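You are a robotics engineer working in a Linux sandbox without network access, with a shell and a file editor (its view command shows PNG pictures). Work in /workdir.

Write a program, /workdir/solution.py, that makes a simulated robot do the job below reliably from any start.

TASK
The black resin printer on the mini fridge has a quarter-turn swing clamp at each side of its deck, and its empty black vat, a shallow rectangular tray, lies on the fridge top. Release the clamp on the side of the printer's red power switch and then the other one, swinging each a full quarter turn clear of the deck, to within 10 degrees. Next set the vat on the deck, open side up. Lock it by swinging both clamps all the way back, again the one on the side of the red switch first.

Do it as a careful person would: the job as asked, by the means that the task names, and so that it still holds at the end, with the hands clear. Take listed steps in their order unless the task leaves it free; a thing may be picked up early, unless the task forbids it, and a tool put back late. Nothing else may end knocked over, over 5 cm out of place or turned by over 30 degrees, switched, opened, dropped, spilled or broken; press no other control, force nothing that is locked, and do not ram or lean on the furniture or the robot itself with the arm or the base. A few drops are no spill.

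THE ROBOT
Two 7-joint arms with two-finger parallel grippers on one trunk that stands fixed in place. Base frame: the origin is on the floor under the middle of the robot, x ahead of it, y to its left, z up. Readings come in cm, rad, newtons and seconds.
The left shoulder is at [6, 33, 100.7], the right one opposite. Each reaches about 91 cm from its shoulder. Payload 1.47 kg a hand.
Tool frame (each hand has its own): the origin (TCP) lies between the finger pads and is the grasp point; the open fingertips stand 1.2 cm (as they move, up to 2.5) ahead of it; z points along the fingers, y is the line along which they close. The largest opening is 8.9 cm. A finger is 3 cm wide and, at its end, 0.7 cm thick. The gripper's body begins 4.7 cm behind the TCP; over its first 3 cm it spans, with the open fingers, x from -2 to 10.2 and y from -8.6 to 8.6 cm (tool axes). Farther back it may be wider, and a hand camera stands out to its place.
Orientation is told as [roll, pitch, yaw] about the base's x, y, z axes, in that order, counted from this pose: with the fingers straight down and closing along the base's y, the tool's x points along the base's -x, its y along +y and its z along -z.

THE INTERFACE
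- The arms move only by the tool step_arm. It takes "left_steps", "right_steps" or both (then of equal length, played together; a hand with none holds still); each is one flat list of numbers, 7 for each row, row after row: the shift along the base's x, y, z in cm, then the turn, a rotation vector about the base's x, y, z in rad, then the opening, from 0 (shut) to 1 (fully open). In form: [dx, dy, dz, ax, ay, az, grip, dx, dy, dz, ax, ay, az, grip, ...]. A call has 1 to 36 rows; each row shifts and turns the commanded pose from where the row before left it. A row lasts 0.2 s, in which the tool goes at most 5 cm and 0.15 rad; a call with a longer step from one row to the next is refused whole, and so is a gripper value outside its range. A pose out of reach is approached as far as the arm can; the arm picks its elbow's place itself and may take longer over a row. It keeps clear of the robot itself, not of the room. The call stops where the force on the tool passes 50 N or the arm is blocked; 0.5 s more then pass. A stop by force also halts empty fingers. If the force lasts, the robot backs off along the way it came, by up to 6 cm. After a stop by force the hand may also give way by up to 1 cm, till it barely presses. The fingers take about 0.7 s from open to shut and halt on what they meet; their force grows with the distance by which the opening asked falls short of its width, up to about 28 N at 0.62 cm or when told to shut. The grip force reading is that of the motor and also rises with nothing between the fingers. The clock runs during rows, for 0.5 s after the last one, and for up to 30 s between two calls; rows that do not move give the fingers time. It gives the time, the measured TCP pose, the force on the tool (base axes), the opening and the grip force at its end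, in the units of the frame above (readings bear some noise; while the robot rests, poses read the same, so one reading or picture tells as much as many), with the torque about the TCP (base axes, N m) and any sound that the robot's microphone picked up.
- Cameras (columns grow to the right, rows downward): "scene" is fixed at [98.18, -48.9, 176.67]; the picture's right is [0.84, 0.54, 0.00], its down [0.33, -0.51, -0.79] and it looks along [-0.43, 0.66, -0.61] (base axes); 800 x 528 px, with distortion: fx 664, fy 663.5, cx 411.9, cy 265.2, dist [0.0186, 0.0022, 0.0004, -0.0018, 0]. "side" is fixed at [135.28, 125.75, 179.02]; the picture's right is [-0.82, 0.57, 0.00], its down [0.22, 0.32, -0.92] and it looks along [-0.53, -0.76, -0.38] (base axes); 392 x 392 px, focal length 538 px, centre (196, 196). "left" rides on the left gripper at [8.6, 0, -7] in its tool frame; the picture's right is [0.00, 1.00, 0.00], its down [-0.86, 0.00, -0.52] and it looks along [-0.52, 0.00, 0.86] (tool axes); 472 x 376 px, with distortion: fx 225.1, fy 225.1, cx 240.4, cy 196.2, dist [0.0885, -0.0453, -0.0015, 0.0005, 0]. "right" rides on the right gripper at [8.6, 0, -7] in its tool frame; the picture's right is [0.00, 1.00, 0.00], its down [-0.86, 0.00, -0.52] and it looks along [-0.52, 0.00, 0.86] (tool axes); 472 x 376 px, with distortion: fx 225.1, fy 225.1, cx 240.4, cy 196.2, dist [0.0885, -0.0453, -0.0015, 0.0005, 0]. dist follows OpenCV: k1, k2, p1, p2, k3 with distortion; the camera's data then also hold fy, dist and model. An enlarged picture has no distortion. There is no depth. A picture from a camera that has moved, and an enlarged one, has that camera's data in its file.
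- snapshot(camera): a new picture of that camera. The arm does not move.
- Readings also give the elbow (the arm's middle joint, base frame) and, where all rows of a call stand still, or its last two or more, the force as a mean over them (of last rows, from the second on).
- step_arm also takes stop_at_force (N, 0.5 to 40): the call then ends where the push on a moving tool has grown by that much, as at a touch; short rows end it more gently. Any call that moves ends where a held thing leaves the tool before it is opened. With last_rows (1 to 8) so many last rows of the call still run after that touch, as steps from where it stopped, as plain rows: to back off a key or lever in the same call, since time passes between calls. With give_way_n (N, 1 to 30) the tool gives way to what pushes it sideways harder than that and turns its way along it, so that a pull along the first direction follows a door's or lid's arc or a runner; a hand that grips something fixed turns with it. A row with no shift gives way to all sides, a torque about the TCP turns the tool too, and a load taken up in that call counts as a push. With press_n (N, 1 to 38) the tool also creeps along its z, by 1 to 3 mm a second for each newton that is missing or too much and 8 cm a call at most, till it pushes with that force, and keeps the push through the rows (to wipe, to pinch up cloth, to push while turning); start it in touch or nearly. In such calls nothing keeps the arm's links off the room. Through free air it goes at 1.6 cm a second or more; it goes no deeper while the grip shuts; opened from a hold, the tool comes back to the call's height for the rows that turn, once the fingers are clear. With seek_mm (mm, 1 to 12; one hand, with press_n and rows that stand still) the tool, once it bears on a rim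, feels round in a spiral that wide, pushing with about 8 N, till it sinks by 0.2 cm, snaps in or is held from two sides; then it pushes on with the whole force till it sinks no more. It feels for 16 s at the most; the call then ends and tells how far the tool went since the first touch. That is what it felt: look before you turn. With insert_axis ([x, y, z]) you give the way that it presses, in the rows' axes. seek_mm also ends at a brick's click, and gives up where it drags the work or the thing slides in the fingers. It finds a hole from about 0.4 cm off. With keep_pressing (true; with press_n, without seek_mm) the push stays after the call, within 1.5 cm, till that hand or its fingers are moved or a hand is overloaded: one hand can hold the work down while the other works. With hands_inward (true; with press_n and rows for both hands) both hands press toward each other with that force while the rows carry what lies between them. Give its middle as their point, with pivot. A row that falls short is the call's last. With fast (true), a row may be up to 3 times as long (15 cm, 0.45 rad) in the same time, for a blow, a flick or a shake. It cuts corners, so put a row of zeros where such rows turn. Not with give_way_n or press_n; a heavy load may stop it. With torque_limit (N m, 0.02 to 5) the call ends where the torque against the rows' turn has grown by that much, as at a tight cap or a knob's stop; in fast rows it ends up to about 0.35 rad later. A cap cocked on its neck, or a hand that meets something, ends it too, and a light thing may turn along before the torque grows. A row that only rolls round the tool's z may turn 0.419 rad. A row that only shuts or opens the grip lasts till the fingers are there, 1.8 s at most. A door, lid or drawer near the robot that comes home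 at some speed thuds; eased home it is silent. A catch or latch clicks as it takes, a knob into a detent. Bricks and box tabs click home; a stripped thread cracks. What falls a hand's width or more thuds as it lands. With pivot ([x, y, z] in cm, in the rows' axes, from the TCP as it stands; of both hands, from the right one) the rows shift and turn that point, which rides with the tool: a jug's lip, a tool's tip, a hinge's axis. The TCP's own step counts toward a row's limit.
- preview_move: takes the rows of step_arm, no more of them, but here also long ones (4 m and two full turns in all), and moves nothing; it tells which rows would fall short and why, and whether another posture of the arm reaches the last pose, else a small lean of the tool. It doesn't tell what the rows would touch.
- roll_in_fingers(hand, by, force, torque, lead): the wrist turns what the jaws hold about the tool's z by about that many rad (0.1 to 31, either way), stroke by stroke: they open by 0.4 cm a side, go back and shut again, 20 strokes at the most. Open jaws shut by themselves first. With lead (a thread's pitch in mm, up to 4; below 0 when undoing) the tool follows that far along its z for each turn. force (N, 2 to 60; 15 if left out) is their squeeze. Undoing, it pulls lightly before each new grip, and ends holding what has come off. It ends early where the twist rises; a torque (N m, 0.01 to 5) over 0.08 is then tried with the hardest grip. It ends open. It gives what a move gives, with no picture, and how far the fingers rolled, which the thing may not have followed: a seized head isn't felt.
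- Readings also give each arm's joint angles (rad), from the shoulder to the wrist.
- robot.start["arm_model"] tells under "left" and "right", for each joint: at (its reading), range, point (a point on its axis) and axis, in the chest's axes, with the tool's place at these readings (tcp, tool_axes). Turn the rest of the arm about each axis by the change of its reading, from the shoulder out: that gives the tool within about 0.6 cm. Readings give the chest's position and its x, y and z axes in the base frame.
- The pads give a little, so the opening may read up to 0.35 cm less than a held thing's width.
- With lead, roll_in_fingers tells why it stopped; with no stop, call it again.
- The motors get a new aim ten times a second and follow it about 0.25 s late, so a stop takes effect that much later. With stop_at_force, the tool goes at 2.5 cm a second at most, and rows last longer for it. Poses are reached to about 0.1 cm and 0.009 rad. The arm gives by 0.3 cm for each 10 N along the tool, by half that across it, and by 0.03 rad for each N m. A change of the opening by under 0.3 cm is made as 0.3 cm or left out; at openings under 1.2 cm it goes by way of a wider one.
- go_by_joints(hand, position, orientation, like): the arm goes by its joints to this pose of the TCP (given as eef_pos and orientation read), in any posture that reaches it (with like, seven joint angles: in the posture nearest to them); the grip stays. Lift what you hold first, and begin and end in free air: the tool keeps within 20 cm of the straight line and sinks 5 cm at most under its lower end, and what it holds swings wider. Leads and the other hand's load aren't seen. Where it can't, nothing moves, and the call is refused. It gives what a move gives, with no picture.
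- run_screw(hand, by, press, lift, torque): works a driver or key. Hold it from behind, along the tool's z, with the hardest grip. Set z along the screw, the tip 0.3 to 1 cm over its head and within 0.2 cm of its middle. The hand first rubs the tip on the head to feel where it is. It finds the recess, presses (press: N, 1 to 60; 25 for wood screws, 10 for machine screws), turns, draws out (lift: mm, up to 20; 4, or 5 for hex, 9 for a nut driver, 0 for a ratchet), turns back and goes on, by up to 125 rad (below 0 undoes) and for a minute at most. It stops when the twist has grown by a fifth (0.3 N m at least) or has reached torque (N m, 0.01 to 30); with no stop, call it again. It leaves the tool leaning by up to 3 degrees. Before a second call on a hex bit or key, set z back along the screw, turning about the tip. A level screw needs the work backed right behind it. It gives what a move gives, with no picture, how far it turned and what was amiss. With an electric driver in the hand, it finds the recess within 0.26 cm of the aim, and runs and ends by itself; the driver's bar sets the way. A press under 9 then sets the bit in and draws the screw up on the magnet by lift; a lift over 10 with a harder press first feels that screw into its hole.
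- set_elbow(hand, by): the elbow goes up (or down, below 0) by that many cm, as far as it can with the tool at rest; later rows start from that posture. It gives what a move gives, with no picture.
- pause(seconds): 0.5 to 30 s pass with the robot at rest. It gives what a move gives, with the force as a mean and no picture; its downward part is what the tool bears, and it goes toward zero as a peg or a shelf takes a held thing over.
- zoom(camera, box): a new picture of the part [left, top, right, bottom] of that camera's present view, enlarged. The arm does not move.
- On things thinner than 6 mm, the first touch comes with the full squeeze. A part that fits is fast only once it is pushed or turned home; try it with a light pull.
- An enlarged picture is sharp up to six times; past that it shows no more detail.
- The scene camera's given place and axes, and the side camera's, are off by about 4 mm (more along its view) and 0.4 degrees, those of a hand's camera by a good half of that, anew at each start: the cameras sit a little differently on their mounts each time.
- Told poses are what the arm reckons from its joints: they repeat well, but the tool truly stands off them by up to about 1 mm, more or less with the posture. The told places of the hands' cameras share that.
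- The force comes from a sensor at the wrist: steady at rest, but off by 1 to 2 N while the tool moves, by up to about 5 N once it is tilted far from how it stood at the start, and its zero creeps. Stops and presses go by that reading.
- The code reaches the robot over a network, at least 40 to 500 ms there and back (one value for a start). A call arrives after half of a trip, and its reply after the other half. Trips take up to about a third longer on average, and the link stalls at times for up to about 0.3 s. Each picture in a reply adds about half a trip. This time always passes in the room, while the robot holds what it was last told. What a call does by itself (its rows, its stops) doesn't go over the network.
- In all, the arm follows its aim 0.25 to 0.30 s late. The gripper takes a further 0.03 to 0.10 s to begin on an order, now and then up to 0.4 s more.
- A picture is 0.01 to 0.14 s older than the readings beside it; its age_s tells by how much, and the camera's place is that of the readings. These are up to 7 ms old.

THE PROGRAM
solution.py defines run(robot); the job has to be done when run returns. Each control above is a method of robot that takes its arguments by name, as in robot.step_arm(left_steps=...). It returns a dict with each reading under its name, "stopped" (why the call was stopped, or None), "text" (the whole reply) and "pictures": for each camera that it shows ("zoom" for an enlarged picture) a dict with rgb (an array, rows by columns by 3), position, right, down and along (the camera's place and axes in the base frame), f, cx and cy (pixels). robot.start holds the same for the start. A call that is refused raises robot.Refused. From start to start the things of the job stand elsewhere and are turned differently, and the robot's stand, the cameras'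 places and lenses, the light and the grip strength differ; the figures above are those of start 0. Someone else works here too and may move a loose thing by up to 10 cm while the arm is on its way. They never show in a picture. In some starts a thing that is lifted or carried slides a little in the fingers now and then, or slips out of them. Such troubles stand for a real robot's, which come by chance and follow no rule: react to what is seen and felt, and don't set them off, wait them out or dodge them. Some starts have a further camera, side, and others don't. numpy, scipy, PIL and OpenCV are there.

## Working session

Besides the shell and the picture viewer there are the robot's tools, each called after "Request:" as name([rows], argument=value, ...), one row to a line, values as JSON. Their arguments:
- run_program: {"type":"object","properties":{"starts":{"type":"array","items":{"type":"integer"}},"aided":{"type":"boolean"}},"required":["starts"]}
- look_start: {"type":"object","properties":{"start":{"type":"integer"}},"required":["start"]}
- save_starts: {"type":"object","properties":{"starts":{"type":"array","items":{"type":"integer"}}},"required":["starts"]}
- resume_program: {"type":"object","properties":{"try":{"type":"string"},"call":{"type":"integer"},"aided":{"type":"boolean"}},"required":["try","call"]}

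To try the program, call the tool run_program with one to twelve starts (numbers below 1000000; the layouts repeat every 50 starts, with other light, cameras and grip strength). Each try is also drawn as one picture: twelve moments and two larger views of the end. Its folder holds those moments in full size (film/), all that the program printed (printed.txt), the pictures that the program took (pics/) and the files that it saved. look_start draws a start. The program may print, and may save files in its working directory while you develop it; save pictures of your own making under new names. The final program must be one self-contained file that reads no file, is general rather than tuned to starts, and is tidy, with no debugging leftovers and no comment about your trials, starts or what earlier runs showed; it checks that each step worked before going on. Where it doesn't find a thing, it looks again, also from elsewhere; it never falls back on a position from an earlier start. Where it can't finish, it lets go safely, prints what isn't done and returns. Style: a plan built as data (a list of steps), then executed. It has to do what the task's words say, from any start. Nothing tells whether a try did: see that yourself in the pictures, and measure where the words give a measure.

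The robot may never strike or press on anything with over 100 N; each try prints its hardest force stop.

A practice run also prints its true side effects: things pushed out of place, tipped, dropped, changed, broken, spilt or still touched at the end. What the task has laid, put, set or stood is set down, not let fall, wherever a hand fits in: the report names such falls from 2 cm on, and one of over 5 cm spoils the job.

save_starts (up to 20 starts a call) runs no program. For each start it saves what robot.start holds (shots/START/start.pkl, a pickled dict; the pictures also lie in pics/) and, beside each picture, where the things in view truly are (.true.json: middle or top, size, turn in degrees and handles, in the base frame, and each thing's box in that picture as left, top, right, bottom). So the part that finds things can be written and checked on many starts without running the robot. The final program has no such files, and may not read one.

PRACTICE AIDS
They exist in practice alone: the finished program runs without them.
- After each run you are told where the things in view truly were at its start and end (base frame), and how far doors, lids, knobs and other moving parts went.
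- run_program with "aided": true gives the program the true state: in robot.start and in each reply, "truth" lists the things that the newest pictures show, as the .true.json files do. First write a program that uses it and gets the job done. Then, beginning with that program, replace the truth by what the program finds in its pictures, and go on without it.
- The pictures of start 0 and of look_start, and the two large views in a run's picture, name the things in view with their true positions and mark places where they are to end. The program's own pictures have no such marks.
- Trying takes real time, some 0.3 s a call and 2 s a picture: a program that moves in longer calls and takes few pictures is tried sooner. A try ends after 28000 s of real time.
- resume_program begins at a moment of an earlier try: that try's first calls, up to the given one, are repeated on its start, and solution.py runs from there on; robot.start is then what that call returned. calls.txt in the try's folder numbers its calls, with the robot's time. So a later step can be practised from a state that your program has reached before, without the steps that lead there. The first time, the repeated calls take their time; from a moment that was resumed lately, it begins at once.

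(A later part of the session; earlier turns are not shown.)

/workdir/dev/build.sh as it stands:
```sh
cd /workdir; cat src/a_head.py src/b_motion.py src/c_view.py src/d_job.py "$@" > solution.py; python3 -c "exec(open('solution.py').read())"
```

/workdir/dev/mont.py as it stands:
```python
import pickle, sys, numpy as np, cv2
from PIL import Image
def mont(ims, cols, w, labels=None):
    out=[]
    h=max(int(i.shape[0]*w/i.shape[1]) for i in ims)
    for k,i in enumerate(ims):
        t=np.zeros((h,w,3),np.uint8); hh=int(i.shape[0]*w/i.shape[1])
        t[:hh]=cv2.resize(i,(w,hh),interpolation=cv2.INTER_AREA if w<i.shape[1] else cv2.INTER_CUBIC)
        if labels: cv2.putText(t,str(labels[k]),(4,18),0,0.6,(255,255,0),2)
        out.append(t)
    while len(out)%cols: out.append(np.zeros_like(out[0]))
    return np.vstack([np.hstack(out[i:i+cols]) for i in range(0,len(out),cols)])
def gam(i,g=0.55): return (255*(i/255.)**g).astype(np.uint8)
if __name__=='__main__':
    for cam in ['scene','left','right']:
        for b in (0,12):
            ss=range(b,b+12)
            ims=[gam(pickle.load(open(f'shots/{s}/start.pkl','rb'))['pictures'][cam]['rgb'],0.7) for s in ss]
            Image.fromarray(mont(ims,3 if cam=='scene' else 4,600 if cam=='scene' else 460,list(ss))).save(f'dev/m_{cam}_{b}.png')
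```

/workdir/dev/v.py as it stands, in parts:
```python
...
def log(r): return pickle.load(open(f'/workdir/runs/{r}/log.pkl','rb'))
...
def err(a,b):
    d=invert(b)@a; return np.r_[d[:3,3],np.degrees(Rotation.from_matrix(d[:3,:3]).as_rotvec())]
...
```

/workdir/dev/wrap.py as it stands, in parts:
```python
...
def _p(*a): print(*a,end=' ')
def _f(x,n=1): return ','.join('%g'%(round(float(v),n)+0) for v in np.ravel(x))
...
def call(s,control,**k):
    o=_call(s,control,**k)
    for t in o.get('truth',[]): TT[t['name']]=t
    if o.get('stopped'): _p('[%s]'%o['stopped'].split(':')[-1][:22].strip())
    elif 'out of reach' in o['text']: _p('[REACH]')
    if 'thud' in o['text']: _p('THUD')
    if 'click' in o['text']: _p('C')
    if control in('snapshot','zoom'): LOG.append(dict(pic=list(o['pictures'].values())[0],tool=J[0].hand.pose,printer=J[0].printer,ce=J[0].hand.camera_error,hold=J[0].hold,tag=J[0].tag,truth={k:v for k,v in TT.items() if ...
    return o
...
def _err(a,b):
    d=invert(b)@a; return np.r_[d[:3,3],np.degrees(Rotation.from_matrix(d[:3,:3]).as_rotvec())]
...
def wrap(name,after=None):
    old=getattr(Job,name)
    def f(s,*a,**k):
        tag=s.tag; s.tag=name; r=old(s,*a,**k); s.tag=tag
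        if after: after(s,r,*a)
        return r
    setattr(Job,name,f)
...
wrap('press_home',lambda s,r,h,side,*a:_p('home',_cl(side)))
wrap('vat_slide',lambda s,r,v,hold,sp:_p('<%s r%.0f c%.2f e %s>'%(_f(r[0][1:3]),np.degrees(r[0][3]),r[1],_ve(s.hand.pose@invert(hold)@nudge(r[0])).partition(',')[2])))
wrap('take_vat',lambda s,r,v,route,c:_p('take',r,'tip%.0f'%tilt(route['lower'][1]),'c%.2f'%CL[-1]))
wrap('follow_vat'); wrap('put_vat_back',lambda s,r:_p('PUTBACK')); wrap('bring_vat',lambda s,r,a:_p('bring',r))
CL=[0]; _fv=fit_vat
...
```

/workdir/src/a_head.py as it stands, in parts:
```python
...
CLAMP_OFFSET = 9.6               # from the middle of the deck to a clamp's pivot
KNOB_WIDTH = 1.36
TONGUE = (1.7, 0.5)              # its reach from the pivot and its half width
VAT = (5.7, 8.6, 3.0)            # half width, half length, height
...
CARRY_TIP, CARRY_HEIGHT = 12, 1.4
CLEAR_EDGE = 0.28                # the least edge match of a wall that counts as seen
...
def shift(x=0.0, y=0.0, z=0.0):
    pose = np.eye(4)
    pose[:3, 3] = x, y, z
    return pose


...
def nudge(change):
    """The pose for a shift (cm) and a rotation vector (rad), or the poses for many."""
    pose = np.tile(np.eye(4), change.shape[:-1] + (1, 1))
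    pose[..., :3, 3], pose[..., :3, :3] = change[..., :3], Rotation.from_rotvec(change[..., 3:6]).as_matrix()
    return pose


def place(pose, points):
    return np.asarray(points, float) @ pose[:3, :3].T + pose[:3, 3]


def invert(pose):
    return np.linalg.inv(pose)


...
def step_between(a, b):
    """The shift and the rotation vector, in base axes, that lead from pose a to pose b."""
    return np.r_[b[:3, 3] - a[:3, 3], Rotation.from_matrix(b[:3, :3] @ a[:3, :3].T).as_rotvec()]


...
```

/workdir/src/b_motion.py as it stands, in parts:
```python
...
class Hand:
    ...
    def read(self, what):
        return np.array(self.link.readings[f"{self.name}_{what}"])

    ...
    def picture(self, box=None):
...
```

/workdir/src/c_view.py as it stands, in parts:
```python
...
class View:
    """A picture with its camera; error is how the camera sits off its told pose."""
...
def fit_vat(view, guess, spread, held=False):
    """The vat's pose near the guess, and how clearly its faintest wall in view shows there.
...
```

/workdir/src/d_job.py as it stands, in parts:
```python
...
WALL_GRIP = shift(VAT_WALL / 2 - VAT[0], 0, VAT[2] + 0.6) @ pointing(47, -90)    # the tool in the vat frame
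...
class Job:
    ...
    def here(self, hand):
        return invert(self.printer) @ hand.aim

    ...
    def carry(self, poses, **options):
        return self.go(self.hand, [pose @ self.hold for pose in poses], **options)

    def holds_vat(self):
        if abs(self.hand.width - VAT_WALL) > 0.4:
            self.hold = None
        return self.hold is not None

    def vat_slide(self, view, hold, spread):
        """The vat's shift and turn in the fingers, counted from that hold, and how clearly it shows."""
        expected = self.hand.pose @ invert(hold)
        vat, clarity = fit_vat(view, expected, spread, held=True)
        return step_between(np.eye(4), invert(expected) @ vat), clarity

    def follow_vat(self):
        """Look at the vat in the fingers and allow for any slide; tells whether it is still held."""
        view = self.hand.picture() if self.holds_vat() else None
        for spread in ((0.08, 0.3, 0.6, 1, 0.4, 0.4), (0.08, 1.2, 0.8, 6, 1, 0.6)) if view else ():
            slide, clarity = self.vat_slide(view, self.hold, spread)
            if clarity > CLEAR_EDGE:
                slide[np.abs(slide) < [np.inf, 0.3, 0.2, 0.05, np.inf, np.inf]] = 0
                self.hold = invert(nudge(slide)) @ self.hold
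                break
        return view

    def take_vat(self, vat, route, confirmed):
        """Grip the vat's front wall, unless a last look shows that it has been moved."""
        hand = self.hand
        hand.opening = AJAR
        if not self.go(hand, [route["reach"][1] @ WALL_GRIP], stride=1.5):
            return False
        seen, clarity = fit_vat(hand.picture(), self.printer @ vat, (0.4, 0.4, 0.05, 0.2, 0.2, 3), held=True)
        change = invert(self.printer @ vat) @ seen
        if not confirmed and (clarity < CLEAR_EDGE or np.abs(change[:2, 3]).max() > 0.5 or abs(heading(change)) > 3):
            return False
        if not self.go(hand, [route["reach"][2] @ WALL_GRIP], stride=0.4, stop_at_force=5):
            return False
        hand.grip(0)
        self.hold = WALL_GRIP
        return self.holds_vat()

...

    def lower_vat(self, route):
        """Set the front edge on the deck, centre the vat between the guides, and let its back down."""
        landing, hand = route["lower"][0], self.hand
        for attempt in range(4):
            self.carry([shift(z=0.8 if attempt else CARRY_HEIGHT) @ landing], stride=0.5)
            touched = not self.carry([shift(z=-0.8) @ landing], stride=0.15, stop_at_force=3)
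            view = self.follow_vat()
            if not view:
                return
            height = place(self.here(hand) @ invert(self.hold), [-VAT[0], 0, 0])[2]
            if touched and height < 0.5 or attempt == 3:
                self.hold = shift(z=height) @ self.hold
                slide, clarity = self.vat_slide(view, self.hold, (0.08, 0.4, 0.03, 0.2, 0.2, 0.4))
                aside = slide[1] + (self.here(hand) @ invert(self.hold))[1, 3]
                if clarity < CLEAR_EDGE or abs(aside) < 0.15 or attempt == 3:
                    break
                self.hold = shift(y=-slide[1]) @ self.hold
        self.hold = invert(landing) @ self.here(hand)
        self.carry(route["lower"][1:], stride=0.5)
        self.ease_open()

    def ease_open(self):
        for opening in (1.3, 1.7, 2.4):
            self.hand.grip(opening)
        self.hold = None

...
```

View /workdir/pics/u1.png

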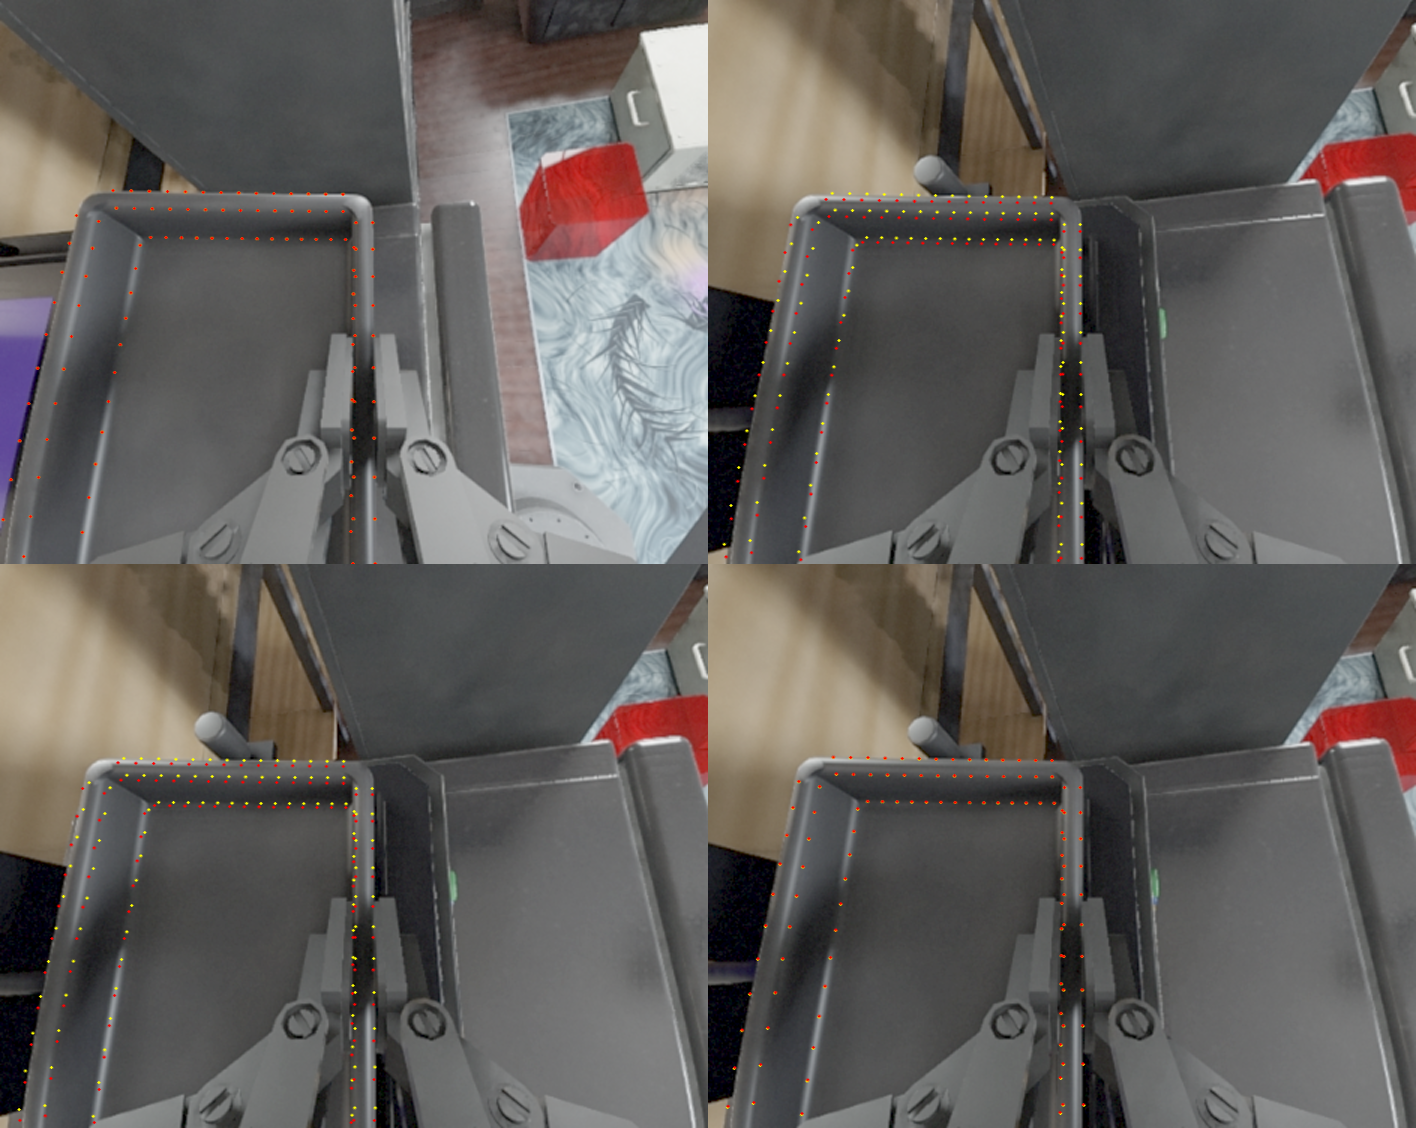

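```bash
cd /workdir && cat > dev/u3.py <<'E'
exec(open('/workdir/dev/v.py').read())
exec(open('/workdir/src/d_job.py').read())
for r in sorted(glob.glob('runs/02[12]_start*')):
    L=log(r[5:]); out=[]
    for e in L:
        if e['tag']!='follow_vat': continue
        v=View(e['pic'],e['ce']); g=e['tool']@invert(WALL_GRIP); V=e['truth']['resin vat']
        b,d=fit_vat(v,g,(0.08,0.15,0.6,2.5,0.4,0.4),True); x=err(b,g)
        t=place(invert(g),V['centre'])-[0,0,1.5]
        out.append('y%.1f z%.1f(%.1f) r%.1f(%.1f) c%.2f'%(x[1],x[2],t[2],x[3],(np.diff(V['foot_top_z'])[0]-5.3)/0.3,d))
    print(r[9:],' | '.join(out))
E
python3 dev/u3.py
```

```text
start11 y0.1 z0.1(0.1) r1.4(-0.3) c0.50 | y0.1 z0.1(0.1) r1.4(-0.0) c0.44 | y-0.0 z0.1(-0.0) r2.5(-0.3) c0.45 | y-0.0 z0.1(-0.0) r2.9(-0.3) c0.44 | y-0.0 z0.1(-0.0) r2.9(-0.3) c0.46
start5 y-0.1 z-0.4(-0.2) r-1.6(1.0) c0.33 | y0.0 z-0.1(-0.2) r0.3(0.7) c0.40 | y-0.2 z-0.6(-0.6) r-0.5(2.7) c0.40 | y-0.1 z-0.6(-0.6) r-1.7(2.7) c0.42 | y-0.1 z-0.6(-0.6) r-1.5(2.3) c0.43 | y-0.1 z-0.6(-0.6) r-1.6(2.7) c0.41 | y-0.1 z-0.6(-0.6) r-2.0(2.0) c0.43 | y-0.1 z-0.6(-0.6) r-2.1(2.0) c0.44
start1 y-0.0 z0.2(-0.0) r1.2(-0.0) c0.33 | y0.0 z0.2(-0.0) r1.8(-0.0) c0.46 | y-0.2 z0.1(0.1) r2.3(-0.0) c0.40 | y-0.2 z0.1(0.1) r2.0(0.0) c0.39 | y-0.0 z0.1(0.1) r0.8(0.0) c0.38
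start19 y0.0 z-0.1(-0.1) r1.5(-0.0) c0.35 | y0.0 z-0.2(-0.1) r-0.8(0.0) c0.39 | y0.0 z-0.1(-0.1) r1.6(-0.0) c0.38 | y0.0 z-0.1(-0.1) r1.5(-0.0) c0.40 | y0.0 z-0.1(-0.1) r2.0(0.0) c0.39
start2 y0.1 z0.1(-0.1) r1.5(-0.0) c0.38 | y0.1 z0.1(-0.0) r1.4(0.3) c0.43 | y-0.0 z0.1(-0.0) r2.7(0.3) c0.44 | y0.1 z0.1(-0.0) r1.5(0.0) c0.45 | y0.0 z0.1(-0.0) r2.7(0.0) c0.45
start22 y0.1 z0.1(-0.0) r2.9(-0.3) c0.40 | y0.2 z0.2(-0.1) r1.3(-0.0) c0.42 | y0.0 z0.0(-0.0) r2.7(-0.3) c0.44 | y0.1 z0.0(-0.1) r1.5(-0.0) c0.43 | y0.1 z0.2(-0.1) r3.2(-0.3) c0.43
start24 y0.0 z-0.1(-0.2) r0.1(1.0) c0.50 | y0.1 z-0.2(-0.3) r-0.9(1.0) c0.42 | y-0.1 z-0.2(-0.3) r1.1(0.7) c0.43 | y0.1 z-0.8(-0.8) r-2.2(2.3) c0.41 | y-0.1 z-0.7(-0.8) r-1.7(2.3) c0.45 | y-0.2 z-0.7(-0.8) r-1.2(3.0) c0.47 | y-0.2 z-0.7(-0.8) r-1.0(2.3) c0.44 | y-0.2 z-0.7(-0.8) r-1.0(2.3) c0.46
start29 y-0.0 z0.2(0.0) r2.5(0.3) c0.35 | y0.0 z0.1(0.1) r0.1(-0.0) c0.41 | y-0.1 z0.1(0.0) r1.2(-0.0) c0.37 | y-0.0 z0.1(-0.0) r1.2(-0.0) c0.43 | y-0.0 z0.2(-0.0) r0.9(0.0) c0.40
start4 y0.1 z0.2(0.1) r1.3(-0.0) c0.36 | y0.1 z-0.0(0.1) r-1.1(-0.0) c0.37 | y-0.0 z0.2(0.0) r3.0(-0.3) c0.39 | y-0.0 z0.1(0.1) r2.5(-0.0) c0.43 | y0.1 z0.1(-0.0) r0.4(-0.3) c0.42
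start7 y-0.1 z0.0(-0.0) r1.3(0.3) c0.25 | y-0.0 z0.2(0.0) r1.5(0.3) c0.44 | y-0.1 z0.2(-0.1) r2.4(-0.0) c0.42 | y-0.1 z0.1(-0.1) r2.1(0.3) c0.40 | y-0.2 z0.1(-0.1) r3.0(0.0) c0.45
```

```bash
cd /workdir && python3 - <<'E'
s=open('src/d_job.py').read()
a=s.index('    def vat_slide('); b=s.index('    def take_vat(')
s=s[:a]+'''    def follow_vat(self):
        """Look at the vat in the fingers and allow for any slide; tells whether it is still held."""
        if not self.holds_vat():
            return False
        view, expected = self.hand.picture(), self.hand.pose @ invert(self.hold)
        for spread in ((0.08, 0.2, 0.6, 1.5, 0.4, 0.4), (0.08, 1.2, 0.8, 6, 1, 0.6)):
            vat, clarity = fit_vat(view, expected, spread, held=True)
            if clarity > CLEAR_EDGE:
                slide = step_between(np.eye(4), invert(expected) @ vat)
                slide[np.abs(slide) < [np.inf, 0.35, 0.25, 0.07, np.inf, np.inf]] = 0
                self.hold = invert(nudge(slide)) @ self.hold
                break
        return self.holds_vat()

'''+s[b:]
a=s.index('    def lower_vat('); b=s.index('    def ease_open(')
s=s[:a]+'''    def lower_vat(self, route):
        """Set the front edge down between the guides, again if it stops too high, and let the back down."""
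        for aside in (0, 0.2, -0.2, 0):
            landing, flatter = (shift(y=aside) @ pose for pose in route["lower"])
            self.carry([shift(z=CARRY_HEIGHT) @ landing], stride=0.5)
            self.carry([shift(z=-0.8) @ landing], stride=0.15, stop_at_force=3)
            if not self.follow_vat():
                return
            if place(self.here(self.hand) @ invert(self.hold), [-VAT[0], 0, 0])[2] < GUIDE_HEIGHT:
                break
        self.hold = invert(landing) @ self.here(self.hand)
        self.carry([flatter], stride=0.5)
        self.ease_open()

'''+s[b:]
open('src/d_job.py','w').write(s)
s=open('src/a_head.py').read()
s=s.replace("KNOB_WIDTH = 1.36\n","GUIDE_HEIGHT = 0.5               # of the rails around the vat's seat\nKNOB_WIDTH = 1.36\n")
open('src/a_head.py','w').write(s)
s=open('dev/wrap.py').read()
a=s.index("wrap('vat_slide'"); b=s.index("wrap('take_vat'")
s=s[:a]+s[b:]
s=s.replace("wrap('follow_vat');","wrap('follow_vat',lambda s,r:_p('<%s c%.2f h%.1f>'%(_f(_err(invert(s.hold),invert(WALL_GRIP))[1:4]),CL[-1],place(s.here(s.hand)@invert(s.hold),[-VAT[0],0,0])[2]) if r else 'LOST'));")
s=s.replace("[:22].strip())","[:9].strip())")
open('dev/wrap.py','w').write(s)
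E
sh dev/build.sh dev/wrap.py
```

```text
(no output)
```

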